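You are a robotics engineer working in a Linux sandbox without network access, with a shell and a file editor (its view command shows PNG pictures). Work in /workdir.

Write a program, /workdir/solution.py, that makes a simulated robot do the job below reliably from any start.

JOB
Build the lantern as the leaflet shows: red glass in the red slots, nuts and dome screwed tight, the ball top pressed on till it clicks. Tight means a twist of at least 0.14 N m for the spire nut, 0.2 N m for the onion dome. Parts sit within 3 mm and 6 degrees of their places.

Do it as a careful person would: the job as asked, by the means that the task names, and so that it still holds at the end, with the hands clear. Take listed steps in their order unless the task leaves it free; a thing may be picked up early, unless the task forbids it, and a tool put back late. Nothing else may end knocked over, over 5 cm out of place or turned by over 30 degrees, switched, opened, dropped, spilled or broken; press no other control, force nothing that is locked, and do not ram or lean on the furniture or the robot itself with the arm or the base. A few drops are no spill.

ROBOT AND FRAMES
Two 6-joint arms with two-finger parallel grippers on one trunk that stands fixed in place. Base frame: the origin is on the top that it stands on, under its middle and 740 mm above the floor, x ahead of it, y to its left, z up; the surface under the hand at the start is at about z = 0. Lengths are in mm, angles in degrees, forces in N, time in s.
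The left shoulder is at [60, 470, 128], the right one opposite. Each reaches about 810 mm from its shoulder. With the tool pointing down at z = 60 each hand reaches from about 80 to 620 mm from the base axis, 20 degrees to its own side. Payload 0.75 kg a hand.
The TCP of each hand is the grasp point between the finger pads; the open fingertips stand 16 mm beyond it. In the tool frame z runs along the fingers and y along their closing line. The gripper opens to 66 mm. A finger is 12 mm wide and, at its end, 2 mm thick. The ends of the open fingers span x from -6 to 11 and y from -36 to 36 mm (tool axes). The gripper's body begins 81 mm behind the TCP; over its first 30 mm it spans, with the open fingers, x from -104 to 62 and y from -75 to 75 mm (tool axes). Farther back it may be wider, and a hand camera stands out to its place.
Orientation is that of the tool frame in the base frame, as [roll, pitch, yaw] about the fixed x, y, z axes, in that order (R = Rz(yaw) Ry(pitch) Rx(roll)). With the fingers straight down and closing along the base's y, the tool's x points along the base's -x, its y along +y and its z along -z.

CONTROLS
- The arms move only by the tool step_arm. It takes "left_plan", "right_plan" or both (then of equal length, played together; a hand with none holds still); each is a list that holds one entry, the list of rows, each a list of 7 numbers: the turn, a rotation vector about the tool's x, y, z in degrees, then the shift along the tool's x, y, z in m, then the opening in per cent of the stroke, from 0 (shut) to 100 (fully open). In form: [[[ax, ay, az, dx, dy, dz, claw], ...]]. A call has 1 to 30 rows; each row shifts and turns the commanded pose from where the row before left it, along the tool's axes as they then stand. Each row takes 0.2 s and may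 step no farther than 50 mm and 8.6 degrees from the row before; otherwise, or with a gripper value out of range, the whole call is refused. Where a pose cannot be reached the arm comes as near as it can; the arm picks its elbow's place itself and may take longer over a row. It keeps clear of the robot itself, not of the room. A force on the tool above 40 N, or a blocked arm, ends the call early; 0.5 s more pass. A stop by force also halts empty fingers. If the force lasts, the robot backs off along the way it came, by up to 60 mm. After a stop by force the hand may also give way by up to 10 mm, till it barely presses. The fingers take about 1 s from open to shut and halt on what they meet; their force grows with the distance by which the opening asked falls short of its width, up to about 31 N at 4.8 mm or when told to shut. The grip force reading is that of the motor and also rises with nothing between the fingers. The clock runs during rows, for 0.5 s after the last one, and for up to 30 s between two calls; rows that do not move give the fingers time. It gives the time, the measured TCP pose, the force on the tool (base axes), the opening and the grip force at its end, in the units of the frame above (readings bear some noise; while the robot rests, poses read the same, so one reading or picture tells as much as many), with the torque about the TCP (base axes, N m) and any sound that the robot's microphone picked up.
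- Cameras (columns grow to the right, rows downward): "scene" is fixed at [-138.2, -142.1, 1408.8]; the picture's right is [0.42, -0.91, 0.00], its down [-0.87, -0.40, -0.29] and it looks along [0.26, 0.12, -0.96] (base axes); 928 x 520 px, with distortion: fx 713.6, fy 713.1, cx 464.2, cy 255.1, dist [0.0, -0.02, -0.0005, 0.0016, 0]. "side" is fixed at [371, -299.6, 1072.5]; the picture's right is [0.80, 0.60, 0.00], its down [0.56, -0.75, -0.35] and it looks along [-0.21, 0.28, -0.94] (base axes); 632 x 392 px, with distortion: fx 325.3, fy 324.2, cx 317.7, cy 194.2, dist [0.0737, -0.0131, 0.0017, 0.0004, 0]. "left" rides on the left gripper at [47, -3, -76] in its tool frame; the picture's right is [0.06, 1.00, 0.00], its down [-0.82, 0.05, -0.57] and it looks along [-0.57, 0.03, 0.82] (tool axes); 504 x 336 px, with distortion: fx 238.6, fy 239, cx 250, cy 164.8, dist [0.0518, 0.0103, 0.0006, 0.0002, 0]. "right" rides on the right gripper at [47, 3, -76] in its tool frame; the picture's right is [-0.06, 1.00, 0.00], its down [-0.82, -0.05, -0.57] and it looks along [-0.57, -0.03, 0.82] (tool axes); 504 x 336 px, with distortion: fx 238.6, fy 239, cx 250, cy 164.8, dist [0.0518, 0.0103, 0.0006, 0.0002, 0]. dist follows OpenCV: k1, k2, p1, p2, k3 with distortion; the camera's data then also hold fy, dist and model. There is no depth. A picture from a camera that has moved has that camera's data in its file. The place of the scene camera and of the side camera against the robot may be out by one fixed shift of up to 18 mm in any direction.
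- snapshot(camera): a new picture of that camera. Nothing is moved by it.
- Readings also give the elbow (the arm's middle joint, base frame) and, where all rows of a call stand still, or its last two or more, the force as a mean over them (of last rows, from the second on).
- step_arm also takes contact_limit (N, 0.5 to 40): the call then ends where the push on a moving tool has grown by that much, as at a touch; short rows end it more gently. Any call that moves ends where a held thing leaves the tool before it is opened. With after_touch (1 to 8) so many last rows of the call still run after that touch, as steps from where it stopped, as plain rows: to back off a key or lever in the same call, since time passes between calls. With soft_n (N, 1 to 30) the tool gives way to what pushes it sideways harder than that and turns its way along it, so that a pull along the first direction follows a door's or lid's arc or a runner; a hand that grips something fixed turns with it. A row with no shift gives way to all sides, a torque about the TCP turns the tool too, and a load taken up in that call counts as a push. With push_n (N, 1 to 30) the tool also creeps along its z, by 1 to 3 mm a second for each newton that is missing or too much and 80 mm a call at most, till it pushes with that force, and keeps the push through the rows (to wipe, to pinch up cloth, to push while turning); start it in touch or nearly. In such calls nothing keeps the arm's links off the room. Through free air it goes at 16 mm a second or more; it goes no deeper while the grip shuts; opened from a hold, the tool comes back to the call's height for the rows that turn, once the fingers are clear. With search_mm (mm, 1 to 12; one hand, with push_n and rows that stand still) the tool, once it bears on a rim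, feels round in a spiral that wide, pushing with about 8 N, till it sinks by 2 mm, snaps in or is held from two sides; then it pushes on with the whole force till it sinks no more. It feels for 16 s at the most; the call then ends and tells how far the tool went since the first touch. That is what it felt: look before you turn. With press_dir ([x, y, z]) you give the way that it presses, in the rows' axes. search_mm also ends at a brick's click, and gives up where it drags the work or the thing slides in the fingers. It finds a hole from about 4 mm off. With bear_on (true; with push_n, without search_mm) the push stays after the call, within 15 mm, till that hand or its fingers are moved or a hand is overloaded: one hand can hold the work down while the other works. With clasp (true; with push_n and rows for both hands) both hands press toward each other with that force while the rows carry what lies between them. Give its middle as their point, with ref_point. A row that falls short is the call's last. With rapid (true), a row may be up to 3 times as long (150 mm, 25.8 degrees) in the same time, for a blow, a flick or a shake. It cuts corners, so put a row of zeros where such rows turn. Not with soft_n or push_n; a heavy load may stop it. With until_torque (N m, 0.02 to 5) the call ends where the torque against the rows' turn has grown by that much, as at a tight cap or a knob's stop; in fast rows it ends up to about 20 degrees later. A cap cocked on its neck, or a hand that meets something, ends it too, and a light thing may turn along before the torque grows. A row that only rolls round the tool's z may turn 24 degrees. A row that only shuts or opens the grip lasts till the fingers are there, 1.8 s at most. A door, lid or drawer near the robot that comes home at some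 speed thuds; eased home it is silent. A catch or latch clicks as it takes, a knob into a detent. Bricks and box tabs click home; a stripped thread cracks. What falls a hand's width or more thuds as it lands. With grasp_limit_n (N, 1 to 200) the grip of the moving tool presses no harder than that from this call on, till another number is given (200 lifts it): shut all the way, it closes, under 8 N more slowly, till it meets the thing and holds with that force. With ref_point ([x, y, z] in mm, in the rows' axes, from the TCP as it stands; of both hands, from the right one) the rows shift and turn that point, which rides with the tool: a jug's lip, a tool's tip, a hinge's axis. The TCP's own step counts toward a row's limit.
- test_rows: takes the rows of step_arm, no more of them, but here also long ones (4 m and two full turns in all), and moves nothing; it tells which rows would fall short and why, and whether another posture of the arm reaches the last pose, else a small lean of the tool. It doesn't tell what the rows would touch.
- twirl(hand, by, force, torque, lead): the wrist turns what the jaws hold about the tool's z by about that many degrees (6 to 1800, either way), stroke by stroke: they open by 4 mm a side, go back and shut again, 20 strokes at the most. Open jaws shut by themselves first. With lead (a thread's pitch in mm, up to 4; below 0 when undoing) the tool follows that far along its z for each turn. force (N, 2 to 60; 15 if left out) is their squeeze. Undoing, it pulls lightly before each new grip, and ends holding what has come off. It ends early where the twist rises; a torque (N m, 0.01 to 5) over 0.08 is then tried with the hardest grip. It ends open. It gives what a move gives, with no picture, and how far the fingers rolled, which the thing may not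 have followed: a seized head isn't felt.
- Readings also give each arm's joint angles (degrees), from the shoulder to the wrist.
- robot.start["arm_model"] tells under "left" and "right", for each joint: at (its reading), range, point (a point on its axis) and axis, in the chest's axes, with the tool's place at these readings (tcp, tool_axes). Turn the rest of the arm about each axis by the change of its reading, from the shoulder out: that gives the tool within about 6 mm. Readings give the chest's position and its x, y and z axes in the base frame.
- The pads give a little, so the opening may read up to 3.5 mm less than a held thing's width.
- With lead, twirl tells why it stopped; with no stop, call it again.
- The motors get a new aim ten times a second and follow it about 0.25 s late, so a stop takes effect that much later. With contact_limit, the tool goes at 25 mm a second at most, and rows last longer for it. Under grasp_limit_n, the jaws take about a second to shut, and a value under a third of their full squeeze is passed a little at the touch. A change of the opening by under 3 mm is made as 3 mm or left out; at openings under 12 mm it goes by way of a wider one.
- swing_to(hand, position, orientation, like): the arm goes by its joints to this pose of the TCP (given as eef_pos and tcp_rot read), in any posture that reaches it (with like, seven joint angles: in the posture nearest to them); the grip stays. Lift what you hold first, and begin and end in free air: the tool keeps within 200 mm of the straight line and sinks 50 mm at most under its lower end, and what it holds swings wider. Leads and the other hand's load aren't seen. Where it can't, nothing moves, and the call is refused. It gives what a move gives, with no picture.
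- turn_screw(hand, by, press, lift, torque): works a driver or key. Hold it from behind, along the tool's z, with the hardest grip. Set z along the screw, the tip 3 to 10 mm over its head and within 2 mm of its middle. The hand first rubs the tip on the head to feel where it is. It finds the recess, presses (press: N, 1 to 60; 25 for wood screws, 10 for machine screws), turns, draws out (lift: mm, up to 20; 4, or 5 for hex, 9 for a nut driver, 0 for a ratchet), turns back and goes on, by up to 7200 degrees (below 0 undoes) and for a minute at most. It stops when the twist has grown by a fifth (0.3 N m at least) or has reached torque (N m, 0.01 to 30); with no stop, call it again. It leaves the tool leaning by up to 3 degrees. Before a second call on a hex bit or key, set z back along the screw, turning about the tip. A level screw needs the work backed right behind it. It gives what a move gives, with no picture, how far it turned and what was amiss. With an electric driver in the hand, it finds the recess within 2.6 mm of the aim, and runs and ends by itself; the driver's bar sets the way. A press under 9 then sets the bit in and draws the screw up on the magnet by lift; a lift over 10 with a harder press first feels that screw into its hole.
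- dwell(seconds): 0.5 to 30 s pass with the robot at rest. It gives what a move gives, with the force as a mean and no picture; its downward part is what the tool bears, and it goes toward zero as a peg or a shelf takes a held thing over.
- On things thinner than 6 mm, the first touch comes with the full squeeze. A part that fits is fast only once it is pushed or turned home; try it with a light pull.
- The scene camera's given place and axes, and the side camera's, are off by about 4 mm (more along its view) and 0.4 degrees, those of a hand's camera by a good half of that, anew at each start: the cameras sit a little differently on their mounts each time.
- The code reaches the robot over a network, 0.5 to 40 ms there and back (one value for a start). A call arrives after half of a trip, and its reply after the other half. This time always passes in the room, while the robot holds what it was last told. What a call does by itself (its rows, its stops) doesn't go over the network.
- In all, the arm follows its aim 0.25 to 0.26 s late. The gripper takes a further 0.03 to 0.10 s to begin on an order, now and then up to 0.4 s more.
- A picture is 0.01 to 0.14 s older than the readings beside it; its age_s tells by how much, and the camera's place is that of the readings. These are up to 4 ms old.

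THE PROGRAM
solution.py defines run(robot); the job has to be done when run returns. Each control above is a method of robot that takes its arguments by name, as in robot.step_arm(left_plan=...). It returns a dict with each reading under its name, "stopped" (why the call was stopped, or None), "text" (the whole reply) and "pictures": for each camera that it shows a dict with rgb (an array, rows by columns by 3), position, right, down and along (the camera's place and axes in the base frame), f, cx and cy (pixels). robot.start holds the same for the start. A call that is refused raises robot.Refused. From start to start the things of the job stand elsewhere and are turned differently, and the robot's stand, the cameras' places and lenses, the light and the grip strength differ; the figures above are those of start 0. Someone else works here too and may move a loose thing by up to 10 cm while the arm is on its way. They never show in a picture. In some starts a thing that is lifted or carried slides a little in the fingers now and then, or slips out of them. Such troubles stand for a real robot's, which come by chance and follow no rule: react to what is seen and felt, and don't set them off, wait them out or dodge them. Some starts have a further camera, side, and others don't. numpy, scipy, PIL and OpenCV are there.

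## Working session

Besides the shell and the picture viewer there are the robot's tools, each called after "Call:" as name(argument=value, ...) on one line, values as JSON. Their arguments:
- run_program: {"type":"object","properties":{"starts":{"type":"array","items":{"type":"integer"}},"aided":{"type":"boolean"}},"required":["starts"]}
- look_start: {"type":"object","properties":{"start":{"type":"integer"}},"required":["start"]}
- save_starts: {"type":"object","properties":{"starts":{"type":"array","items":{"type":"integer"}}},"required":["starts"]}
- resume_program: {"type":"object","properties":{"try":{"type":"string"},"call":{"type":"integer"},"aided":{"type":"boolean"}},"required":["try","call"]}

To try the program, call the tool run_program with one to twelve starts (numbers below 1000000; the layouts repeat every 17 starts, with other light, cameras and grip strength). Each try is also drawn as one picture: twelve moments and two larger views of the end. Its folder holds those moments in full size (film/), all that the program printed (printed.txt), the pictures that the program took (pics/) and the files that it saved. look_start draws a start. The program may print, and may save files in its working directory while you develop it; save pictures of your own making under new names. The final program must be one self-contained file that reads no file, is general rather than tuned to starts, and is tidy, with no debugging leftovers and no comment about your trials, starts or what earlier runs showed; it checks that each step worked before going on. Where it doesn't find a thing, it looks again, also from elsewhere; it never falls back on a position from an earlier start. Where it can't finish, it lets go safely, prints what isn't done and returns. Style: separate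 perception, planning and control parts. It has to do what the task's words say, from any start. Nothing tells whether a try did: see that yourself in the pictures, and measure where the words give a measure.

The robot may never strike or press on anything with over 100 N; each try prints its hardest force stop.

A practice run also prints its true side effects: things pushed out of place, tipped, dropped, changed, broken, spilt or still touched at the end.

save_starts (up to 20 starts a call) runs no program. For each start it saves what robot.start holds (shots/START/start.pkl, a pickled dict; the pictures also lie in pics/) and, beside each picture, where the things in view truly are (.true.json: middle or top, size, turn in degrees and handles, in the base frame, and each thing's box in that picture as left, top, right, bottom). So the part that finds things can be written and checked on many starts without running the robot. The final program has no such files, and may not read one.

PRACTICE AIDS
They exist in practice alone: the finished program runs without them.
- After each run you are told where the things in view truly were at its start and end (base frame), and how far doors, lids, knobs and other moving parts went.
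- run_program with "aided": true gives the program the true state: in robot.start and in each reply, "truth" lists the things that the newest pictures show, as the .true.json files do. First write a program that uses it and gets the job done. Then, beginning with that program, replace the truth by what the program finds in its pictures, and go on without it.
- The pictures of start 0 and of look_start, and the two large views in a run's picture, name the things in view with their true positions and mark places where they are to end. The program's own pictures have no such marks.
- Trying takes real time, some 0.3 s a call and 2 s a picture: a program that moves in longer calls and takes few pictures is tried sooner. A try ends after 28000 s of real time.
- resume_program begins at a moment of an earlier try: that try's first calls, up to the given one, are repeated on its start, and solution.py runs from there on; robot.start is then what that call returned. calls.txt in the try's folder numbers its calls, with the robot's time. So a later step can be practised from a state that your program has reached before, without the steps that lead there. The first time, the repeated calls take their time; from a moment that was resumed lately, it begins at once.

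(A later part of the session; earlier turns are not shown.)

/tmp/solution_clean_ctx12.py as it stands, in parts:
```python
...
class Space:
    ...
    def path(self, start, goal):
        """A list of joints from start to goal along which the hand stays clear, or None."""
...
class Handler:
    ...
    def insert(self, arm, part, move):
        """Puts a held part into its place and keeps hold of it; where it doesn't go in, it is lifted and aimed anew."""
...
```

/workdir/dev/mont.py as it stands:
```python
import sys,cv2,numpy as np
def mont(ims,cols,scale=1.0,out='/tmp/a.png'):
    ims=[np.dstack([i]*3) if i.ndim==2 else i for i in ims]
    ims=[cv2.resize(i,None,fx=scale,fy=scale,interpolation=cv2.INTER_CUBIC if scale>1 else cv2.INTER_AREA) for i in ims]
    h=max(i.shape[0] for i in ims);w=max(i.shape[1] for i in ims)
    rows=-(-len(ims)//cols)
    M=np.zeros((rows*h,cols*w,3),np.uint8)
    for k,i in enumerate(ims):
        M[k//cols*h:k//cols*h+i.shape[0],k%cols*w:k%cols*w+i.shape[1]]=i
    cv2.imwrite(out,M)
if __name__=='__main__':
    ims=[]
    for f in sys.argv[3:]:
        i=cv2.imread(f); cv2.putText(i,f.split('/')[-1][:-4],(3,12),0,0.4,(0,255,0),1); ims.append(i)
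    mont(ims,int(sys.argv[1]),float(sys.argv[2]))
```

```bash
cd /workdir; cat src/c_tracker.py
```

```text
# ======================================================================================
# Perception: fitting shapes to pictures
# ======================================================================================

class Picture:
    """A camera picture with its lens model, its table mask and its edge maps."""

    def __init__(self, data):
        self.rgb = np.asarray(data["rgb"], np.uint8)
        self.height, self.width = self.rgb.shape[:2]
        self.focal = np.array([data["f"], data.get("fy", data["f"])])
        self.middle = np.array([data["cx"], data["cy"]])
        self.dist = np.array(data.get("dist", [0] * 5), float)
        blueness, _, light = self.colours()
        level = max(np.median(blueness[blueness > 0.06]), 0.09) if np.any(blueness > 0.06) else 0.15
        self.table = np.clip((blueness / level - 0.25) / 0.45, 0, 1).astype(np.float32)
        table_light = np.median(light[self.table > 0.7]) if np.any(self.table > 0.7) else 80
        self.robot = (self.table < 0.5) & (blueness > -0.06) & (light < 0.8 * table_light)

    def colours(self):
        """Maps of how blue, how red and how light the picture is."""
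        red, green, blue = np.moveaxis(cv2.GaussianBlur(self.rgb.astype(np.float32), (0, 0), 0.8), 2, 0)
        total = red + green + blue + 20
        return (blue - red) / total, (red - 2 * green + blue) / total, total / 3

    @lru_cache(maxsize=3)
    def gradient(self):
        smooth = cv2.GaussianBlur(self.rgb.astype(np.float32), (0, 0), 0.6)
        return np.dstack([cv2.Scharr(smooth, -1, 1, 0), cv2.Scharr(smooth, -1, 0, 1)]) / 32

    def project(self, points):
        x, y = (points[:, :2] / np.maximum(points[:, 2:], 1)).T
        k1, k2, p1, p2, _ = self.dist
        r2 = x * x + y * y
        scale = 1 + np.minimum(r2, 3) * (k1 + k2 * np.minimum(r2, 3))
        return np.c_[x * scale + 2 * p1 * x * y + p2 * (r2 + 2 * x * x),
                     y * scale + 2 * p2 * x * y + p1 * (r2 + 2 * y * y)] * self.focal + self.middle

    def rays(self, pixels):
        """The directions of the pixels, with a depth of 1."""
        pixels = np.asarray(pixels, float).reshape(-1, 2)
        rays = np.c_[(pixels - self.middle) / self.focal, np.ones(len(pixels))]
        for _ in range(6):
            rays[:, :2] += 0.85 * (pixels - self.project(rays)) / self.focal
        return rays

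    def inside(self, pixels, margin=3):
        return np.all((pixels >= margin) & (pixels <= (self.width - 1 - margin, self.height - 1 - margin)), axis=-1)

    @lru_cache(maxsize=8)
    def edge_map(self, blur=0.0):
        """Per pixel: the edge strength with its doubled direction (2), and the table mask's slope (2)."""
        if blur:
            return cv2.GaussianBlur(self.edge_map(), (0, 0), blur) * np.float32(np.hypot(1, blur))
        gx, gy = self.gradient()[..., :3], self.gradient()[..., 3:]
        a, b = np.einsum("ijk,ijk->ij", gx - gy, gx + gy), 2 * np.einsum("ijk,ijk->ij", gx, gy)
        strength = np.sqrt(np.hypot(a, b)) + 1e-3
        gain = 1 / (strength * (strength + 14))
        return np.dstack([a * gain, b * gain, cv2.Scharr(self.table, -1, 1, 0) / 16, cv2.Scharr(self.table, -1, 0, 1) / 16])


def sample(image, pixels):
    """Bilinear values of an image at a 2-D array of pixels."""
    pixels = pixels.astype(np.float32)
    return cv2.remap(image, pixels[..., 0], pixels[..., 1], cv2.INTER_LINEAR)


def covered(others, ends, reach=1.0, shrink=0.0):
    """Which rays from the camera to the ends meet one of the (shape, pose in the camera) pairs."""
    result = np.zeros(len(ends), bool)
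    for shape, T in others:
        back = inverse(T)
        result |= shape.hit(back[:3, 3], carry(back, ends), reach, shrink)
    return result


def within(others, points):
    """Which of the points lie in one of the (shape, pose) pairs."""
    result = np.zeros(len(points), bool)
    for shape, T in others:
        local = carry(inverse(T), points)
        near = np.all((local > shape.low) & (local < shape.high), axis=1)
        result[near] |= shape.contains(local[near])
    return result


class Outline:
    """The visible edge points of a shape at a pose in the camera, and how they move with a twist of it."""

    def __init__(self, picture, shape, T, others, spacing=3.0):
        self.picture = picture
        eye = inverse(T)[:3, 3]
        rows = shape.edge_samples(eye, spacing / picture.focal[0])
        points = carry(T, rows[:, :3])
        keep = (points[:, 2] > 20) & picture.inside(picture.project(points))
        rows, points = rows[keep], points[keep]
        keep = ~shape.hit(eye, rows[:, :3], 0.997, 0.25) & ~covered(others, points, 0.99, -0.6)
        rows, points = rows[keep], points[keep]
        self.local, self.weight = rows[:, :3], rows[:, 10]
        self.pixels = picture.project(points)
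        along = unit(picture.project(points + 0.1 * rows[:, 3:6] @ T[:3, :3].T) - self.pixels)
        out = picture.project(points + 0.1 * rows[:, 6:9] @ T[:3, :3].T) - self.pixels
        normals = along[:, ::-1] * (1, -1)
        self.normals = normals * np.where(np.sum(normals * out, axis=1) < 0, -1, 1)[:, None]
        beside = picture.rays(self.pixels + 2.5 * self.normals)
        self.on_table = (rows[:, 9] > 0) & ~covered([(shape, T)] + others, beside, 2000)
        self.motion = np.stack([(picture.project(carry(T @ from_twist(step), self.local)) - self.pixels) / 0.01
                                for step in 0.01 * np.eye(6)], axis=2)

    def scores(self, twists, blur):
        """How well the edge points lie on edges of the picture after each of the twists."""
        pick = slice(None, None, max(1, len(self.local) // 250))
        pixels = self.pixels[pick] + np.tensordot(twists, self.motion[pick], (1, 2))
        nx, ny = self.normals[pick].T
        table = 1.5 * self.on_table[pick]
        wanted = np.c_[nx * nx - ny * ny, 2 * nx * ny, nx * table, ny * table] * self.weight[pick, None]
        found = sample(self.picture.edge_map(blur), pixels)
        return found.reshape(len(twists), -1) @ wanted.ravel().astype(np.float32) / self.weight[pick].sum()

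    def candidates(self, reach=4.0, step=0.5):
        """For each point, the offsets along its normal at which the picture has an edge, and their strengths."""
        offsets = np.arange(-reach - step, reach + 1.5 * step, step)
        along = self.normals[:, None, ::-1] * (1, -1)
        pixels = self.pixels[:, None] + offsets[None, :, None] * self.normals[:, None]
        gradient = sum(sample(self.picture.gradient(), pixels + k * along) for k in (-1, 0, 1)) / 3
        across, lengthwise = [np.linalg.norm(gradient[..., :3] * d[..., :1] + gradient[..., 3:] * d[..., 1:], axis=2)
                              for d in (self.normals[:, None], along)]
        left, middle, right = across[:, :-2], across[:, 1:-1], across[:, 2:]
        peak = (middle >= left) & (middle > right)
        places = offsets[1:-1] + step * np.clip((left - right) / (2 * (left + right - 2 * middle) - 1e-6), -0.5, 0.5)
        strength = np.maximum(middle - lengthwise[:, 1:-1] - 2, 0)
        strength = strength / (strength + 10)
        outer, inner = [sample(self.picture.table, pixels[:, 1:-1] + k * self.normals[:, None]) for k in (2, -1.5)]
        strength *= np.where(self.on_table[:, None], 0.35 + 1.3 * np.clip(outer - inner, 0, 1), 1)
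        return places, strength * peak


class Fit:
    """A shape's pose in the camera, the information that the picture gave on it, and how well it matches."""

    def __init__(self, T, information, match, count, cost):
        self.T, self.information, self.match, self.count, self.cost = T, information, match, count, cost


def rough_twists(outline, covariance, rng, keep=3):
    """The twists, drawn from the covariance and then bred, that bring the outline best onto edges."""
    root = np.linalg.cholesky(covariance)
    spread = np.sqrt(np.mean(np.sum((outline.motion @ root) ** 2, axis=(1, 2))))
    blur = next(b for b in (1.0, 2.0, 4.0) if spread < 3 * b or b == 4.0)
    draws, step = 1.3 * rng.standard_normal((2000 if spread > 2 else 300, 6)), 0.45
    draws[0] = 0
    while True:
        for _ in range(2):
            merit = outline.scores(draws @ root.T, blur) - 0.004 * np.sum(draws ** 2, axis=1)
            best = draws[np.argsort(-merit)[:25]]
            draws = np.vstack([best, np.repeat(best, 20, axis=0) + step * rng.standard_normal((500, 6))])
            step *= 0.7
        if blur == 1.0:
            break
        blur /= 2
    chosen = []
    for twist in best @ root.T:
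        if all(np.abs(outline.motion @ (twist - other)).mean() > 0.8 for other in chosen):
            chosen.append(twist)
    return chosen[:keep]


def refine(picture, shape, expected, covariance, others, twist):
    """Pulls the outline onto the nearest edges, starting at expected @ twist."""
    stiffness = np.linalg.inv(covariance)
    for widths in ((2.0, 1.5, 1.2, 1.0), (1.0, 0.8, 0.7, 0.7)):
        outline = Outline(picture, shape, expected @ from_twist(twist), others)
        count = len(outline.local)
        if count < 8:
            return None
        places, strengths = outline.candidates()
        slopes = np.einsum("ni,nij->nj", outline.normals, outline.motion)
        trust = outline.weight * min(1.0, (30 / count) ** 0.7) / 0.5 ** 2
        change = np.zeros(6)
        for width in widths:
            shares = strengths * np.exp(-0.5 * ((places - (slopes @ change)[:, None]) / width) ** 2)
            support = shares.sum(axis=1)
            targets = np.sum(shares * places, axis=1) / (support + 1e-9)
            weights = trust * support / (support + 0.2)
            information = slopes.T @ (slopes * weights[:, None])
            change = np.linalg.solve(information + stiffness, slopes.T @ (weights * targets) - stiffness @ twist)
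        twist = to_twist(from_twist(twist) @ from_twist(change))
    match = np.average(np.minimum(shares.max(axis=1) / 0.5, 1), weights=outline.weight)
    return Fit(expected @ from_twist(twist), information, match, count, twist @ stiffness @ twist)


def locate(picture, shape, expected, covariance, others):
    """Fits a shape near its expected pose in the camera; the covariance is that of a twist in its own axes."""
    covariance = covariance + 1e-4 * np.eye(6)
    outline = Outline(picture, shape, expected, others)
    if len(outline.local) < 8:
        return None
    starts = rough_twists(outline, covariance, np.random.default_rng(0))
    fits = [refine(picture, shape, expected, covariance, others, twist) for twist in starts]
    return max((f for f in fits if f), key=lambda f: f.match - 0.003 * f.cost, default=None)
```

```bash
cd /workdir; cat src/d_world.py
```

```text
# ======================================================================================
# Perception: the estimate of the arms' errors and of where the things are
# ======================================================================================

class Kinematics:
    """One arm. Its joints: heading, upper arm and forearm from upright, forearm roll, wrist bend, hand roll."""

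    def __init__(self, start, side):
        model = start["arm_model"][side]
        shoulder, elbow, wrist = np.array(model["point"], float)[[1, 3, 5]]
        self.shoulder = shoulder + start["chest position"]
        self.upper, self.fore = np.linalg.norm(elbow - shoulder), np.linalg.norm(wrist - elbow)
        self.hand = np.linalg.norm(model["tcp"] - wrist)

    def frames(self, q):
        """The poses of the elbow, the wrist and the tool."""
        elbow = pose(self.shoulder) @ turn(2, q[0]) @ turn(1, q[1]) @ pose((0, 0, self.upper)) @ turn(1, q[2])
        wrist = elbow @ pose((0, 0, self.fore)) @ turn(2, q[3]) @ turn(1, q[4])
        return elbow, wrist, wrist @ turn(2, q[5]) @ pose((0, 0, self.hand))

    def elbow_back(self, q):
        """The corner of the upper arm, which stands out behind the elbow."""
        return carry(pose(self.shoulder) @ turn(2, q[0]) @ turn(1, q[1]), (-59, 0, self.upper - 12))

    def forward(self, q):
        return self.frames(q)[2]

    def joints(self, T, slack=0.0):
        """The joints for a tool pose, elbow up; None where it is out of reach by more than the slack."""
        d = T[:3, 3] - self.hand * T[:3, 2] - self.shoulder
        length, a, b = np.linalg.norm(d), self.upper, self.fore
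        if not abs(a - b) + 1 < length < a + b + slack:
            return None
        length = min(length, a + b - 0.01)
        slope = np.arctan2(np.hypot(d[0], d[1]), d[2]) / RAD
        upper = slope - np.arccos((a * a + length ** 2 - b * b) / (2 * a * length)) / RAD
        fore = slope + np.arccos((b * b + length ** 2 - a * a) / (2 * b * length)) / RAD
        M = (turn(2, heading(d)) @ turn(1, fore))[:3, :3].T @ T[:3, :3]
        return np.array([heading(d), upper, fore - upper, heading(M[:2, 2]),
                         np.arccos(np.clip(M[2, 2], -1, 1)) / RAD, heading((-M[2, 0], M[2, 1]))])

    @staticmethod
    def sag(q):
        """Numbers that grow with the weight on the shoulder, the elbow and the wrist."""
        upper, fore, hand = np.sin(np.cumsum(q[[1, 2, 4]]) * RAD)
        return np.array([0.7 * upper + 0.4 * fore + 0.1 * hand, 0.4 * fore + 0.1 * hand, 0.1 * hand])


class Thing:
    """A part, or a hand's camera. Its pose in its parent (a Thing, a Hand or None) is rest @ twist."""

    def __init__(self, kind, index):
        self.kind, self.index = kind, index
        self.parent, self.rest, self.place = None, np.eye(4), None
        self.lost, self.fitted, self.grip = kind is not None, False, kind and kind.grip


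class Hand:
    """What is known of one hand: its readings, and where its errors lie in the state.

    The errors are the joints' offsets, their sag under weight, and what is left over in the present posture.
    """

    OFFSETS, SAGS, LEFT_OVER = (0.6, 0.8, 0.8, 1.2, 1.5, 3.0), (0.4, 0.5, 1.5), (0.04, 0.05, 0.05, 0.08, 0.08, 0.08)

    def __init__(self, start, side, index):
        self.side, self.index = side, index
        self.kinematics = Kinematics(start, side)
        self.camera, self.lost, self.failed_grasps = None, False, []
        self.read(start)

    def read(self, reply):
        rotation = Rotation.from_euler("xyz", reply[self.side + "_tcp_rot"], degrees=True).as_matrix()
        self.reading = pose(reply[self.side + "_eef_pos"], rotation)
        self.q = self.kinematics.joints(self.reading, np.inf)
        self.width = reply[self.side + "_gripper_width"]


class View:
    """A hand's picture, with the joints and the openings of both hands at the time."""

    def __init__(self, hands, hand, data):
        self.hand, self.picture = hand, Picture(data)
        self.widths, self.joints = {h: h.width for h in hands}, {h: h.q for h in hands}
        self.joints[hand] = hand.kinematics.joints(camera_pose(data) @ inverse(hand.camera.rest), np.inf)


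def camera_pose(data):
    return pose(data["position"], Rotation.from_matrix(np.array([data["right"], data["down"], data["along"]]).T).as_matrix())


class World:
    """A Kalman filter over the joints' errors, the cameras' mounts and the poses of the things."""

    VIEW_NOISE = np.array([0.2, 0.2, 0.3, 0.07, 0.07, 0.07])

    def __init__(self, start):
        self.x, self.P = np.zeros(0), np.zeros((0, 0))
        self.things, self.hands = [], {}
        self.far_wall, self.right_wall, self.left_edge = 680.0, -570.0, 520.0
        for side in ("left", "right"):
            hand = self.hands[side] = Hand(start, side, self.grow(Hand.OFFSETS + Hand.SAGS + Hand.LEFT_OVER))
            axes = Rotation.from_matrix(np.array(start["arm_model"][side]["tool_axes"]).T).as_matrix()
            hand.camera = Thing(None, self.grow([1.6, 1.8, 3, 0.2, 0.2, 0.2]))
            hand.camera.parent = hand
            hand.camera.rest = inverse(pose(hand.reading[:3, 3], axes)) @ camera_pose(start["pictures"][side])
        self.fixtures = [(POLE, np.eye(4))] + [(ARM_FOOT, planar(*h.kinematics.shoulder[:2])) for h in self.hands.values()]

    def copy(self):
        """A world to try out further things in."""
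        trial = copy.copy(self)
        trial.x, trial.P, trial.things = self.x.copy(), self.P.copy(), list(self.things)
        return trial

    def grow(self, sigmas):
        n = len(self.x)
        self.x = np.r_[self.x, np.zeros(len(sigmas))]
        self.P = np.pad(self.P, (0, len(sigmas)))
        self.P[n:, n:] = np.diag(np.square(sigmas))
        return np.arange(n, len(self.x))

    def add(self, kind):
        """A thing whose place is not known yet."""
        self.things.append(Thing(kind, self.grow(np.zeros(6))))
        return self.things[-1]

    def present(self, without=()):
        """The things whose places are known."""
        return [t for t in self.things if t not in without and not any(node.lost for node in lineage(t))]

    def floor(self):
        """The height that empty hands keep while a long part may stand anywhere."""
        return OVER_LONG_PARTS if any(t.kind.is_long for t in set(self.things) - set(self.present())) else 0.0

    def children(self, parent):
        return [t for t in self.things if t.parent is parent and not t.lost]

    def assembly(self, thing):
        """The shape of a thing together with all that stands on it."""
        children = self.children(thing)
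        if not children:
            return thing.kind.shape
        return Shape(thing.kind.shape.solids + [s.moved(t.rest) for t in children for s in t.kind.shape.solids])

    def put(self, thing, parent, rest, sigmas):
        """Gives a thing a new parent and pose in it, and forgets what was known of its old one."""
        thing.parent, thing.rest, thing.place, thing.lost = parent, rest, None, False
        self.x[thing.index] = self.P[thing.index] = self.P[:, thing.index] = 0
        self.loosen(thing, sigmas)

    def reverse(self, thing):
        """Swaps the ends of a part that looks the same from both."""
        flip = pose(2 * thing.kind.shape.centre) @ turn(0, 180)
        thing.rest = thing.rest @ from_twist(self.x[thing.index]) @ flip
        self.x[thing.index] = 0
        self.P[thing.index] = adjoint(flip) @ self.P[thing.index]
        self.P[:, thing.index] = self.P[:, thing.index] @ adjoint(flip).T

    def change_posture(self, hand):
        """Forgets those errors of an arm that held only where it was."""
        index = hand.index[-6:]
        self.x[index] = self.P[index] = self.P[:, index] = 0
        self.P[index, index] = np.square(Hand.LEFT_OVER)

    def lose(self, thing):
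        """Notes that a thing is no longer where it was; tells where that was."""
        T = self.pose(thing)
        self.put(thing, None, T, np.zeros(6))
        thing.lost = True
        return carry(T, thing.kind.shape.centre)

    def loosen(self, thing, sigmas):
        """Allows for a thing having moved by about this twist."""
        sigmas = np.asarray(sigmas, float)
        self.P[np.ix_(thing.index, thing.index)] += np.diag(sigmas ** 2) if sigmas.ndim == 1 else sigmas

    def joint_errors(self, hand, q, x=None):
        errors = (self.x if x is None else x)[hand.index]
        sag = errors[6:9] * hand.kinematics.sag(q)
        return errors[:6] + (0, sag[0], sag[1], 0, sag[2], 0) + errors[9:]

    def pose(self, node, view=None, x=None):
        """The true pose of a thing or a tool, now or at the time of a view."""
        x = self.x if x is None else x
        if node is None:
            return np.eye(4)
        if isinstance(node, Hand):
            q = view.joints[node] if view else node.q
            return node.kinematics.forward(q + self.joint_errors(node, q, x))
        return self.pose(node.parent, view, x) @ node.rest @ from_twist(x[node.index])

    def relative(self, thing, frame, view=None, x=None):
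        return inverse(self.pose(frame, view, x)) @ self.pose(thing, view, x)

    def slopes(self, thing, frame, view=None):
        """How a thing's pose in a frame twists with the state."""
        back = inverse(self.relative(thing, frame, view))
        H = np.zeros((6, len(self.x)))
        for node in lineage(thing) ^ lineage(frame):
            for i in node.index:
                x = self.x.copy()
                x[i] += 0.01
                H[:, i] = to_twist(back @ self.relative(thing, frame, view, x)) / 0.01
        return H

    def solids(self, view=None, without=(), but=None):
        """Pairs of shape and pose for the robot's fixed parts, all things, and the hands but one."""
        pairs = self.fixtures + [(t.kind.shape, self.pose(t, view)) for t in self.present(without)]
        for hand in self.hands.values():
            if hand is not but:
                pairs += self.fingers(hand, view) + [(HAND_BODY, self.pose(hand, view))]
        return pairs

    def cloud(self, without=()):
        """Points on the robot's fixed parts and on the things."""
        return np.vstack([carry(T, shape.cloud) for shape, T in self.fixtures]
                         + [carry(self.pose(t), t.kind.shape.cloud) for t in self.present(without)])

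    def fingers(self, hand, view=None):
        width = view.widths[hand] if view else hand.width
        return [(shape, self.pose(hand, view) @ pose((0, side * width / 2, 0))) for side, shape in FINGERS.items()]

    def in_view(self, view, without=()):
        """Pairs of shape and pose in the camera, for all that a view may show."""
        back = inverse(self.pose(view.hand.camera, view))
        return [(shape, back @ T) for shape, T in self.fingers(view.hand, view) + self.solids(view, without, view.hand)]

    def shows(self, view, thing):
        """Whether a good part of a thing's edges should be seen in a view."""
        T = self.relative(thing, view.hand.camera, view)
        return len(Outline(view.picture, thing.kind.shape, T, self.in_view(view, [thing])).local) > 80

    def fit(self, view, thing, spread=0.0):
        """Fits a thing to a view; spread is the covariance of a move that it may have made."""
        H = self.slopes(thing, view.hand.camera, view)
        covariance = H @ self.P @ H.T + np.diag(self.VIEW_NOISE ** 2) + spread
        return locate(view.picture, thing.kind.shape, self.relative(thing, view.hand.camera, view), covariance,
                      self.in_view(view, [thing]))

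    def absorb(self, view, thing, fit):
        """Updates the state with a fit."""
        H = self.slopes(thing, view.hand.camera, view)
        noise = np.diag(self.VIEW_NOISE ** 2)
        prior = H @ self.P @ H.T + noise + 1e-4 * np.eye(6)
        stiffness = np.linalg.inv(prior)
        gain = self.P @ H.T @ stiffness
        self.x = self.x + gain @ to_twist(inverse(self.relative(thing, view.hand.camera, view)) @ fit.T)
        self.P = self.P - gain @ (prior - np.linalg.inv(stiffness + fit.information)) @ gain.T
        self.P = (self.P + self.P.T) / 2


def lineage(node):
    return set() if node is None else {node} | lineage(getattr(node, "parent", None))


def root_of(node):
    """The thing on the table that a node is or stands on; None if there is none."""
    return next((thing for thing in lineage(node) if isinstance(thing, Thing) and thing.parent is None), None)


def level_spread(T, shift, yaw, height=0.3, lean=0.2):
    """The covariance of a thing at T that may lie elsewhere on a level surface."""
    R = np.kron(np.eye(2), T[:3, :3])
    return R.T @ np.diag(np.square([shift, shift, height, lean, lean, yaw])) @ R
```

```bash
cd /workdir; awk -F'[[ ]' '$2>=535 && $2<=600' runs/029_start48/trace.txt | cut -c1-190 | head -90
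```

```text
[536 723s] fit 536 base match 0.58 n 314 cost 0.27 d [0.09 0.03 0.02 0.04 0.   0.02]
[536 723s] fit 536 panel match 0.67 n 81 cost 16.78 d [-0.54 -0.98  0.08  2.75 -0.44 -0.05]
[536 723s] placed panel [-0.5  -0.92  0.07  2.71 -0.44 -0.05]
[536 723s] move panel right 2.75 tilt 0.00 grip 83 2.40 9 direct True [294.5  -78.66  16.37]
[539 732s] fit 539 base match 0.61 n 283 cost 1.82 d [ 0.02 -0.01 -0.55  0.09  0.06  0.07]
[539 732s] fit 539 panel match 0.64 n 85 cost 1.31 d [-0.19  0.16 -0.48  0.38  0.05  0.04]
[540 734s] settle 18 [ 0.17  0.25  1.05  0.19 -0.28 -0.3 ] [0. 0. 0. 0. 0. 0.]
[541 735s] settle 8 [-0.07  0.85  0.09  0.39  0.11  0.23] [-0.12 -0.18 -0.53 -0.06  0.08  0.18]
[542 735s] fit 542 base match 0.57 n 249 cost 1.59 d [ 0.12 -0.07 -0.22  0.06  0.07 -0.05]
[542 735s] fit 542 panel match 0.81 n 104 cost 1.30 d [-0.05  0.12 -0.61  0.1   0.38 -0.12]
[543 736s] settle 4 [0.1  0.15 0.26 0.35 0.19 0.24] [-0.12 -0.18 -0.53 -0.06  0.08  0.18]
[544 737s] settle 0.50 [ 0.5  -0.07 -0.84  0.04  0.17 -0.08] [-0.18 -0.28 -0.66 -0.16  0.03  0.03]
[545 738s] gripped panel 1.50 23.00 [0.2, -2.0, 4.8]
[546 740s] lifted 1.50 [190.62 -36.66  57.76]
[548 746s] settle 8 [ 2.83 -0.43  0.61 -0.06 -0.25 -0.03] [0. 0. 0. 0. 0. 0.]
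[549 746s] settle 4 [ 0.23  0.15  0.51 -0.12 -0.17  0.24] [-1.98  0.3  -0.31  0.02  0.08  0.02]
[550 746s] fit 550 base match 0.64 n 284 cost 1.63 d [-0.18  0.55 -0.58  0.07  0.11  0.05]
[550 746s] fit 550 panel match 0.87 n 80 cost 1.86 d [-0.92  0.11 -0.44  0.07 -0.05 -0.13]
[550 746s] held 1.50 [-0.85  0.1  -0.4   0.06 -0.04 -0.1 ]
[551 748s] settle 2 [-0.38 -0.17  0.56 -0.17 -0.13  0.07] [-1.98  0.3  -0.31  0.02  0.08  0.02]
[552 749s] settle 22.00 [-0.37 -1.11 -0.18 -0.18  0.04  0.09] [-1.98  0.3  -0.31  0.02  0.08  0.02]
[553 749s] fit 553 base match 0.59 n 266 cost 2.38 d [-0.5  -0.01 -0.04  0.01  0.05 -0.05]
[553 749s] fit 553 panel match 0.79 n 56 cost 0.56 d [ 0.44  0.06  0.19  0.04 -0.34 -0.11]
[553 749s] held 1.50 [-0.41  0.13 -0.22  0.08 -0.37 -0.17]
[554 750s] settle 18.50 [-0.47  0.78  0.99  0.05 -0.24  0.03] [-1.98  0.3  -0.31  0.02  0.08  0.02]
[555 751s] settle 15.50 [-1.79  1.54 -0.35  0.32  0.06 -0.1 ] [-1.66 -0.24 -0.8   0.    0.15  0.  ]
[556 751s] settle 13.00 [-0.3  -0.05 -0.66  0.19  0.08 -0.02] [-0.41 -1.31 -0.62 -0.1   0.13  0.06]
[557 752s] sink 4.00 reached 3.49 [ 0.68 -0.44 -0.51  0.07 -0.13  0.02] [2.0, 3.0, 4.8]
[558 754s] sink -2.00 reached -0.80 [ 0.55 -0.41  1.2   0.15 -0.08 -0.01] [4.4, 8.6, 13.3]
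[561 756s] fit 561 base match 0.61 n 303 cost 2.98 d [ 0.24 -0.15  0.49 -0.02  0.04 -0.01]
[561 756s] fit 561 panel None
[561 756s] PRINT Trouble: the panel is not where it was put.
[561 756s] TROUBLE the panel is not where it was put [294.58 -78.35  63.37] ['check_placed'] 
[561 756s] CHECKPOINT trouble561 call 561
[566 764s] fit 564 panel match 0.91 n 62 cost 9.64 d [-0.2   0.36 -0.63 -3.09 -0.6  -0.22]
[566 764s] fit 566 panel match 0.84 n 61 cost 0.61 d [ 0.21  0.39  0.76 -0.01 -0.13 -0.2 ]
[566 764s] DONE 12 panel [292.4  -75.81  63.38] 
[566 764s] CHECKPOINT done12 call 566
[566 764s] move panel left 3.25 tilt 0.00 grip 83 2.40 9 direct True [212.71 -33.61  16.19]
[569 770s] fit 569 panel rack match 0.71 n 450 cost 0.60 d [ 0.19 -0.36  0.12 -0.05  0.04 -0.04]
[569 770s] fit 569 panel match 0.74 n 109 cost 1.29 d [-0.57  0.1  -0.31  2.25 -0.02 -0.01]
[570 772s] settle 18 [-0.27 -0.25  0.81 -0.04  0.17  0.03] [0. 0. 0. 0. 0. 0.]
[571 773s] settle 8 [-0.61 -0.26  0.62 -0.04  0.17  0.01] [ 0.19  0.18 -0.41  0.01 -0.05 -0.02]
[572 773s] fit 572 panel rack match 0.68 n 327 cost 0.37 d [ 0.02  0.11 -0.21  0.02  0.01  0.01]
[572 773s] fit 572 panel match 0.89 n 140 cost 0.80 d [ 0.18  0.26 -0.22  0.17 -0.    0.1 ]
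[573 774s] settle 4 [-0.57 -0.12  1.08  0.09  0.08 -0.09] [ 0.19  0.18 -0.41  0.01 -0.05 -0.02]
[574 775s] settle 0.50 [ 0.42 -0.42  0.69  0.09  0.09 -0.1 ] [ 0.59  0.26 -0.95 -0.02 -0.08  0.04]
[575 776s] gripped panel 1.50 23.50 [1.3, -2.1, 8.1]
[576 777s] lifted 1.50 [435.89 282.78  46.29]
[577 777s] rack after lift 0.68 0.70 388
[579 784s] settle 8 [ 0.15 -0.16  0.66 -0.06 -0.31 -0.08] [0. 0. 0. 0. 0. 0.]
[580 784s] settle 4 [-0.12  0.66  0.89  0.14 -0.2  -0.09] [-0.1   0.11 -0.33  0.02  0.09  0.05]
[581 784s] fit 581 base match 0.62 n 296 cost 1.81 d [-0.51  0.76  0.06  0.07  0.05  0.06]
[581 784s] fit 581 panel match 0.86 n 117 cost 6.51 d [-0.35 -1.02 -0.41 -0.11 -0.02  0.19]
[581 784s] held 1.50 [-0.32 -0.75 -0.35 -0.13 -0.01  0.16]
[582 785s] settle 2 [-1.7   0.94 -1.5   0.2   0.32  0.02] [-0.1   0.11 -0.33  0.02  0.09  0.05]
[583 786s] settle 22.00 [-1.24 -0.45  1.38 -0.4   0.25  0.02] [-0.1   0.11 -0.33  0.02  0.09  0.05]
[584 786s] fit 584 base match 0.57 n 211 cost 0.57 d [ 0.18 -0.07 -0.21 -0.01 -0.01  0.03]
[584 786s] fit 584 panel match 0.88 n 89 cost 1.05 d [ 0.52 -0.23  0.1  -0.   -0.29 -0.07]
[584 786s] held 1.50 [ 0.18 -0.85 -0.26 -0.13 -0.3   0.1 ]
[585 788s] settle 18.50 [-1.49  0.8   0.13  0.08  0.26 -0.07] [-0.1   0.11 -0.33  0.02  0.09  0.05]
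[586 788s] settle 15.50 [ 0.38 -0.36  1.19 -0.22 -0.05  0.03] [ 0.94 -0.45 -0.39 -0.    0.02  0.09]
[587 789s] settle 13.00 [-0.24 -0.24 -0.58 -0.02  0.15  0.02] [ 0.67 -0.2  -0.99  0.06  0.03  0.07]
[588 790s] sink 4.00 reached 10.91 [ 1.45 -1.92  6.91 -0.72 -0.05  0.01] [4.4, -13.9, 18.9]
[590 797s] watcher [182.22 -77.62 185.36] [-0.03  1.    0.  ]
[591 798s] settle 22.00 [ 2.29 -0.82  1.88 -0.32 -0.25  0.05] [0. 0. 0. 0. 0. 0.]
[592 798s] fit 592 base match 0.55 n 423 cost 1.12 d [ 0.64 -0.29  0.39 -0.04 -0.05  0.02]
[592 798s] fit 592 panel match 0.68 n 68 cost 5.94 d [ 2.52  0.88  1.01  0.21 -0.8   0.06]
[593 798s] fit 593 base match 0.60 n 212 cost 0.19 d [-0.01 -0.03  0.03  0.03 -0.02 -0.02]
[593 798s] fit 593 panel match 0.78 n 90 cost 5.36 d [-0.48 -0.6   0.31 -0.06 -0.22  0.11]
[593 798s] held 1.50 [ 2.14 -0.71  0.86 -0.01 -1.29  0.24]
[594 799s] settle 18.50 [ 0.28  1.56 -4.15  0.37 -0.09  0.15] [0. 0. 0. 0. 0. 0.]
[595 800s] settle 15.50 [-0.16 -0.32 -1.9   0.07  0.02 -0.25] [-0.2  -1.09  2.07 -0.11  0.03 -0.09]
[596 801s] settle 13.00 [-0.26 -0.01  0.7   0.07  0.02 -0.25] [-0.09 -0.87  3.02 -0.13  0.02  0.06]
[597 802s] sink 4.00 reached 12.09 [ 0.14 -1.69  8.09 -0.63 -0.19 -0.06] [4.3, -16.2, 13.5]
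[599 803s] settle 22.00 [-0.79 -1.58  1.23 -0.33  0.22 -0.05] [0. 0. 0. 0. 0. 0.]
[600 803s] fit 600 base match 0.55 n 425 cost 0.45 d [-0.14  0.1  -0.1  -0.01 -0.02 -0.01]
[600 803s] fit 600 panel match 0.74 n 55 cost 2.56 d [ 1.46  0.72 -0.18  0.1  -0.88  0.08]
```

```bash
cd /workdir; for r in runs/025_* runs/029_*; do grep -B1 "placed panel" $r/trace.txt | grep -v "^--" | paste - - | sed 's/.*match//; s/d \[.*placed panel//' | awk -v r=$r '{printf "%s/%s(%s) ", $1,$3,$5}'; echo; done
```

```text
0.96/50(1.22) 0.80/55(3.37) 0.83/60(2.78) 0.93/82(7.83) 0.85/86(0.44) 0.65/60(2.52) 0.91/58(2.18) 
0.88/68(4.43) 0.68/74(2.85) 0.58/63(2.86) 0.46/70(25.93) 0.79/84(1.24) 0.50/69(28.05) 0.85/84(0.50) 
0.94/67(2.03) 0.84/56(1.55) 0.65/83(3.61) 0.72/87(2.01) 0.77/74(1.53) 0.64/86(2.02) 0.74/58(0.96) 
0.44/66(4.19) 0.84/80(1.15) 0.76/96(3.44) 0.65/90(3.15) 0.81/82(1.26) 0.75/81(2.30) 0.67/93(7.09) 
0.85/80(12.45) 0.62/79(7.44) 0.98/81(1.01) 0.80/59(0.34) 0.97/83(1.01) 0.87/79(1.26) 0.83/76(1.60) 0.84/75(21.24) 0.91/79(0.66) 
0.89/79(0.83) 0.89/54(1.04) 0.78/86(4.61) 0.66/80(2.11) 0.80/83(1.26) 0.62/88(2.37) 
0.80/63(0.71) 0.77/80(1.19) 0.86/78(16.53) 0.72/81(1.06) 0.92/79(4.36) 0.76/83(2.77) 0.72/62(5.94) 
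0.98/49(0.74) 0.54/72(5.13) 0.93/58(0.76) 0.70/85(7.11) 0.84/86(3.41) 0.69/62(1.36) 0.82/62(2.22) 
0.88/50(5.35) 0.78/83(9.18) 0.78/82(1.87) 0.59/85(6.80) 0.88/54(2.17) 0.56/78(5.17) 0.87/60(1.33) 
0.70/71(1.81) 0.92/75(9.00) 0.78/81(9.78) 0.77/85(6.24) 0.81/81(1.46) 0.85/82(1.80) 0.91/91(3.24) 
0.80/85(10.33) 0.81/73(15.01) 0.65/66(7.98) 0.61/77(23.06) 0.82/91(0.86) 0.75/64(0.14) 0.78/66(3.19) 
0.90/83(2.36) 0.75/86(2.72) 0.80/58(0.35) 0.82/84(5.24) 0.89/72(6.87) 
0.55/45(12.89) 0.81/71(3.56) 0.75/82(11.67) 0.70/85(1.28) 0.78/79(3.65) 0.79/78(3.59) 0.68/81(5.61) 
0.79/50(0.12) 0.66/69(10.97) 0.86/57(0.15) 0.79/80(16.48) 0.81/84(0.81) 0.71/55(0.02) 0.89/55(0.79) 
0.83/54(0.17) 0.65/47(6.45) 0.86/84(7.15) 0.62/77(1.56) 0.72/84(1.00) 0.77/67(1.64) 0.84/78(0.56) 
0.76/72(1.86) 0.90/75(10.59) 0.85/89(0.86) 0.71/81(1.91) 0.93/86(12.59) 0.51/80(15.07) 0.71/79(14.00) 
0.84/73(18.68) 0.69/74(9.88) 0.65/73(3.47) 0.67/81(16.78) 0.62/90(7.55) 0.79/87(13.75) 
0.97/73(1.03) 0.86/50(1.86) 0.79/64(3.06) 0.54/66(6.55) 0.66/83(16.46) 0.51/60(8.29) 0.72/80(19.16) 
0.87/71(7.73) 0.79/79(0.55) 0.71/53(9.73) 0.86/74(11.90) 0.84/87(0.57) 0.74/87(5.95) 0.86/76(1.45) 
0.78/91(1.78) 0.81/56(1.93) 0.86/87(1.40) 0.78/89(0.58) 0.52/74(6.95) 0.95/84(17.30) 0.75/81(6.62) 
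```

```bash
cd /workdir/runs/028_start44/pics; python3 - <<'E'
import cv2,sys
sys.path.insert(0,'/workdir/dev')
from mont import mont
ims=[]
for n,(x,y) in [('399_left',(150,0)),('412_left',(150,0))]:
    i=cv2.imread(n+'.png')[y:y+168,x:x+252]; ims.append(cv2.resize(i,None,fx=2,fy=2,interpolation=cv2.INTER_CUBIC))
for n in ['427_left','454_left','476_right','484_right','496_right','557_right','567_right']:
    i=cv2.imread(n+'.png'); cv2.putText(i,n,(3,12),0,0.4,(0,255,0),1); ims.append(i)
mont(ims,3)
E
```

```text
(no output)
```

View /tmp/a.png

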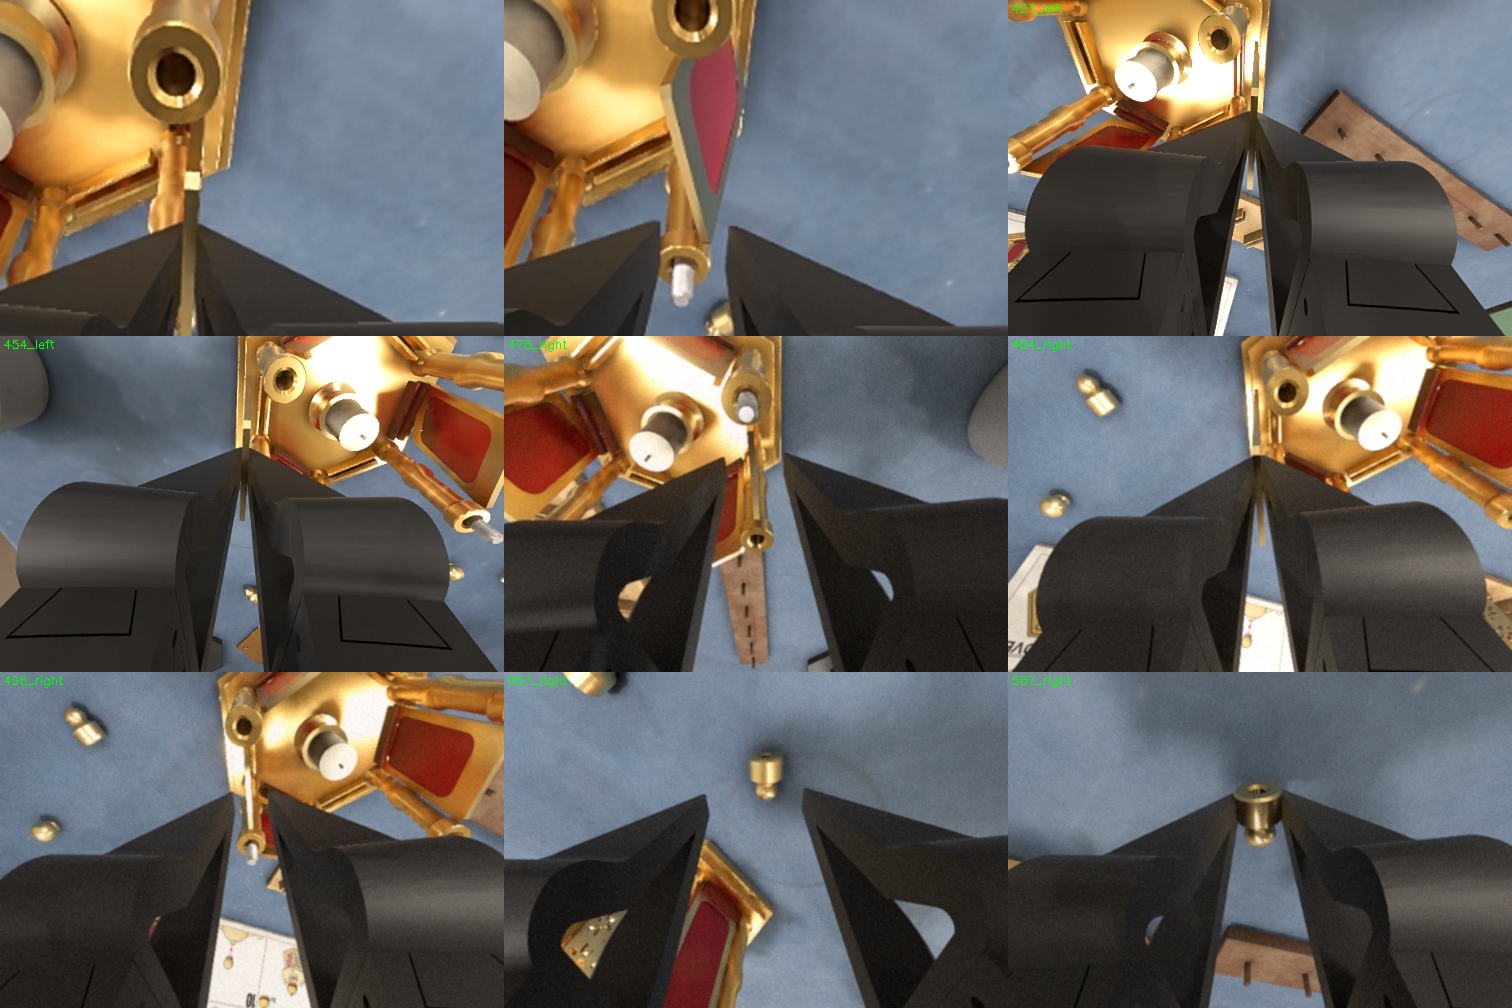

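```bash
cd /workdir; cat dev/lib.py; cat runs/028_start44/pics/399_left.json | head -c 900; echo; grep -E "DONE|move panel" runs/029_start44/trace.txt | sed -n 8,14p | cut -c1-150; sed -n '395,414p' runs/028_start44/calls.txt | tr '\n' ';'
```

```text
import glob,os,pickle,json,time,sys
def trace(*a): print(*a)
def trace_fit(*a): pass
def trace_hunt(W,t,*a): print("hunted",*a)
for f in sorted(glob.glob('/workdir/src/[a-y]_*.py')): exec(compile(open(f).read(),f,'exec'))
from mont import mont
np.set_printoptions(linewidth=200,suppress=True,precision=2)
def campose(d):
    u,_,v=np.linalg.svd(np.array([d['right'],d['down'],d['along']]).T); return pose(d['position'],u@v)
def loadpic(f):
    d=json.load(open(f[:-4]+'.json')); d['rgb']=cv2.imread(f)[...,::-1].copy(); return d
def draw(pic,items,s=2,crop=None,others=[],gamma=1,sp=3):
    im=cv2.resize((255*(pic.rgb[...,::-1]/255)**gamma).astype(np.uint8),None,fx=s,fy=s,interpolation=cv2.INTER_CUBIC)
    for i,(sh,T) in enumerate(items):
        o=Outline(pic,sh,T,others+items[:i]+items[i+1:],sp)
        for p,t in zip(o.pixels,o.on_table): cv2.circle(im,tuple(((p+.5)*s*16-8).astype(int)),10 if s<4 else 16,(0,255,0) if t else (255,0,255),-1,cv2.LINE_AA,4)
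    if crop is not None:
        x0,y0,x1,y1=[max(0,int(c*s)) for c in crop]; im=im[y0:y1,x0:x1]
    return im
def tune(make,x0,views,steps,rounds=3,cov=np.diag([2,2,2,.7,.7,.7])**2):
    """views: list of [pic,T,others]; coordinate search on sharp edge score."""
    x=dict(x0)
    def score(x,update=False):
        sh=make(**x); t=0
        for v in views:
            f=refine(v[0],sh,v[1],cov if len(v)<4 else v[3],v[2],np.zeros(6))
            if f is None: continue
            t+=f.match
            if update: v[1]=f.T
        return t/len(views)
    for r in range(rounds):
        score(x,True)
        for k,st in steps.items():
            st=st/(1.4**r); ds=np.array([-1,0,1.])*st; sc=[score({**x,k:x[k]+d}) for d in ds]
            a,b,_=np.polyfit(ds,sc,2); x[k]=round(x[k]+(np.clip(-b/2/a,-st,st) if a<0 else ds[np.argmax(sc)]),2)
        print({k:float(v) for k,v in x.items()},round(score(x,True),3),flush=True)
    return x
def mkview(W,e):
    h=W.hands[e['h']]; h.read(e['o']); return View(h,e['pic'])
def calib(s,run='004'):
    st=pickle.load(open(f'/workdir/shots/{s}/start.pkl','rb')); W=World(st)
    L=pickle.load(open(f'/workdir/runs/{run}_start{s}/log.pkl','rb'))
    t=[t for t in json.load(open(f'/workdir/shots/{s}/pics/000_scene.true.json'))['things'] if 'base' in t['name']][0]
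    B=W.add(BASE); W.put(B,None,planar(*t['centre'][:2],t['yaw']+60),[3,3,.5,0.05,0.05,2]); V=[]
    for e in L:
        if e['kind']=='pic' and e['h'] in W.hands:
            v=mkview(W,e); V.append(v)
            if e['tag']=='base':
                f=W.fit(v,B); W.absorb(v,B,f); v.cost=f.cost
    return W,V
def load_run(run):
    """World with calibrated errors and all views of a try."""
    s=int(run.split('start')[1]); D=f'/workdir/runs/{run}'
    st=pickle.load(open(f'/workdir/shots/{s%17}/start.pkl','rb'))
    for h in('left','right'): st['pictures'][h]=loadpic(f'{D}/pics/000_{h}.png')
    W=World(st); base=W.add(BASE); x,P,rest=pickle.load(open(D+'/w.pkl','rb')); n=len(W.x); W.x=x[:n].copy(); W.P=P[:n,:n].copy(); base.rest=rest; base.lost=False
    V=[]
    for f in sorted(glob.glob(D+'/pics/*.png')):
        h=f[:-4].split('_')[-1]
        if h in W.hands and '/000_' not in f: v=View(W.hands[h],loadpic(f)); v.width=66; v.n=f.split('/')[-1][:3]; V.append(v)
    return W,base,V
def topview(a): return np.ascontiguousarray((np.clip(a,0,1)*255).astype(np.uint8).transpose(1,0,*range(2,a.ndim))[::-1,::-1])
def joint_log(run,state=None):
    """per hand: list of (n, t, q_cmd rows, q_read, width, options)"""
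    s=int(run.split('start')[1].split('_')[0]); st=pickle.load(open(f'/workdir/shots/{s%17}/start.pkl','rb')); W=World(st)
    L=pickle.load(open(f'/workdir/runs/{run}/log.pkl','rb')); out={'left':[],'right':[]}; cmd={}
    if state: cmd=dict(zip(('left','right'),[a[0] for a in pickle.load(open('/workdir/runs/'+state,'rb'))['arms']]))
    for n,name,k,o in L:
        for h,H in W.hands.items():
            if name=='swing_to' and k['hand']==h: cmd[h]=pose(k['position'],Rotation.from_euler('xyz',k['orientation'],degrees=True).as_matrix())
            if name=='step_arm' and h+'_plan' in k and h in cmd:
                qs=[H.kinematics.joints(cmd[h])]
                for r in k[h+'_plan'][0]:
                    cmd[h]=cmd[h]@from_twist(np.r_[np.array(r[3:6])*1000,r[:3]]); qs.append(H.kinematics.joints(cmd[h]))
                H.read(o)
                if not o['stopped'] and all(q is not None for q in qs): out[h].append((n,o['t'],np.array(qs),H.q.copy(),H.width,o))
    return out,W
_T={'n':0}
exec(open('/workdir/dev/state.py').read())
def load_views(W,run,ns=None):
    D=f'/workdir/runs/{run}'; V={}; hands=list(W.hands.values())
    recs=pickle.load(open(D+'/views.pkl','rb'))
    files=sorted([f for f in glob.glob(D+'/pics/*.png') if '/000_' not in f],key=lambda f:int(f.split('/')[-1].split('_')[0]))
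    keep=[(h.q,h.width) for h in hands]
    for (n,side,js),f in list(zip(recs[::-1],files[::-1]))[::-1]:
        assert f.endswith(side+'.png')
        if ns is None or n in ns:
            for H,(q,w) in zip(hands,js): H.q,H.width=q,w
            v=View(hands,W.hands[side],loadpic(f)); v.n=n; V[n]=v
    for h,(q,w) in zip(hands,keep): h.q,h.width=q,w
    return V
def crop_at(W,v,t,r=28,s=7,shape=None,T=None,dots=True):
    T=W.relative(t,v.hand.camera,v) if T is None else T; sh=shape or t.kind.shape; c=v.picture.project(carry(T,sh.centre)[None])[0]
    return draw(v.picture,[(sh,T)] if dots else [],s,(c[0]-r,c[1]-r,c[0]+r,c[1]+r),gamma=.8)
{"position": [320.1, 40.3, 197.3], "right": [0.9948, 0.0764, -0.0665], "down": [0.0994, -0.6109, 0.7855], "along": [0.0194, -0.788, -0.6154], "f": 238.6, "cx": 250.0, "cy": 164.8, "fy": 239.0, "dist": [0.0518, 0.0103, 0.0006, 0.0002, 0], "model": "radial", "age_s": 0.116}
[332 466s] DONE 8 column [267.21  43.91  64.76] 
[332 466s] move panel left 3.37 tilt 10.00 grip 83 2.40 9 direct True [236.37 -63.4   16.9 ]
[361 494s] DONE 9 panel [236.17 -63.08  64.02] 
[361 494s] move panel left 2.79 tilt 10.00 grip 83 2.40 9 direct True [318.67 -19.16  16.82]
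[386 519s] DONE 10 panel [316.21 -17.71  61.98] 
[386 519s] move panel left 2.90 tilt 0.00 grip 83 2.40 9 direct True [239.    30.33  16.98]
[414 545s] DONE 11 panel [239.61  29.6   63.9 ] 
395 506.3 s step_arm;396 507.2 s step_arm;397 508.4 s step_arm;398 509.7 s step_arm;399 509.7 s snapshot;400 513.0 s step_arm;401 513.0 s snapshot;402 514.7 s step_arm;403 515.6 s step_arm;404 515.6 s snapshot;405 516.5 s step_arm;406 517.3 s step_arm;407 518.4 s step_arm;408 519.5 s step_arm;409 519.5 s snapshot;410 523.7 s step_arm;411 525.0 s step_arm;412 525.8 s step_arm;413 525.8 s snapshot;414 526.7 s step_arm;
```

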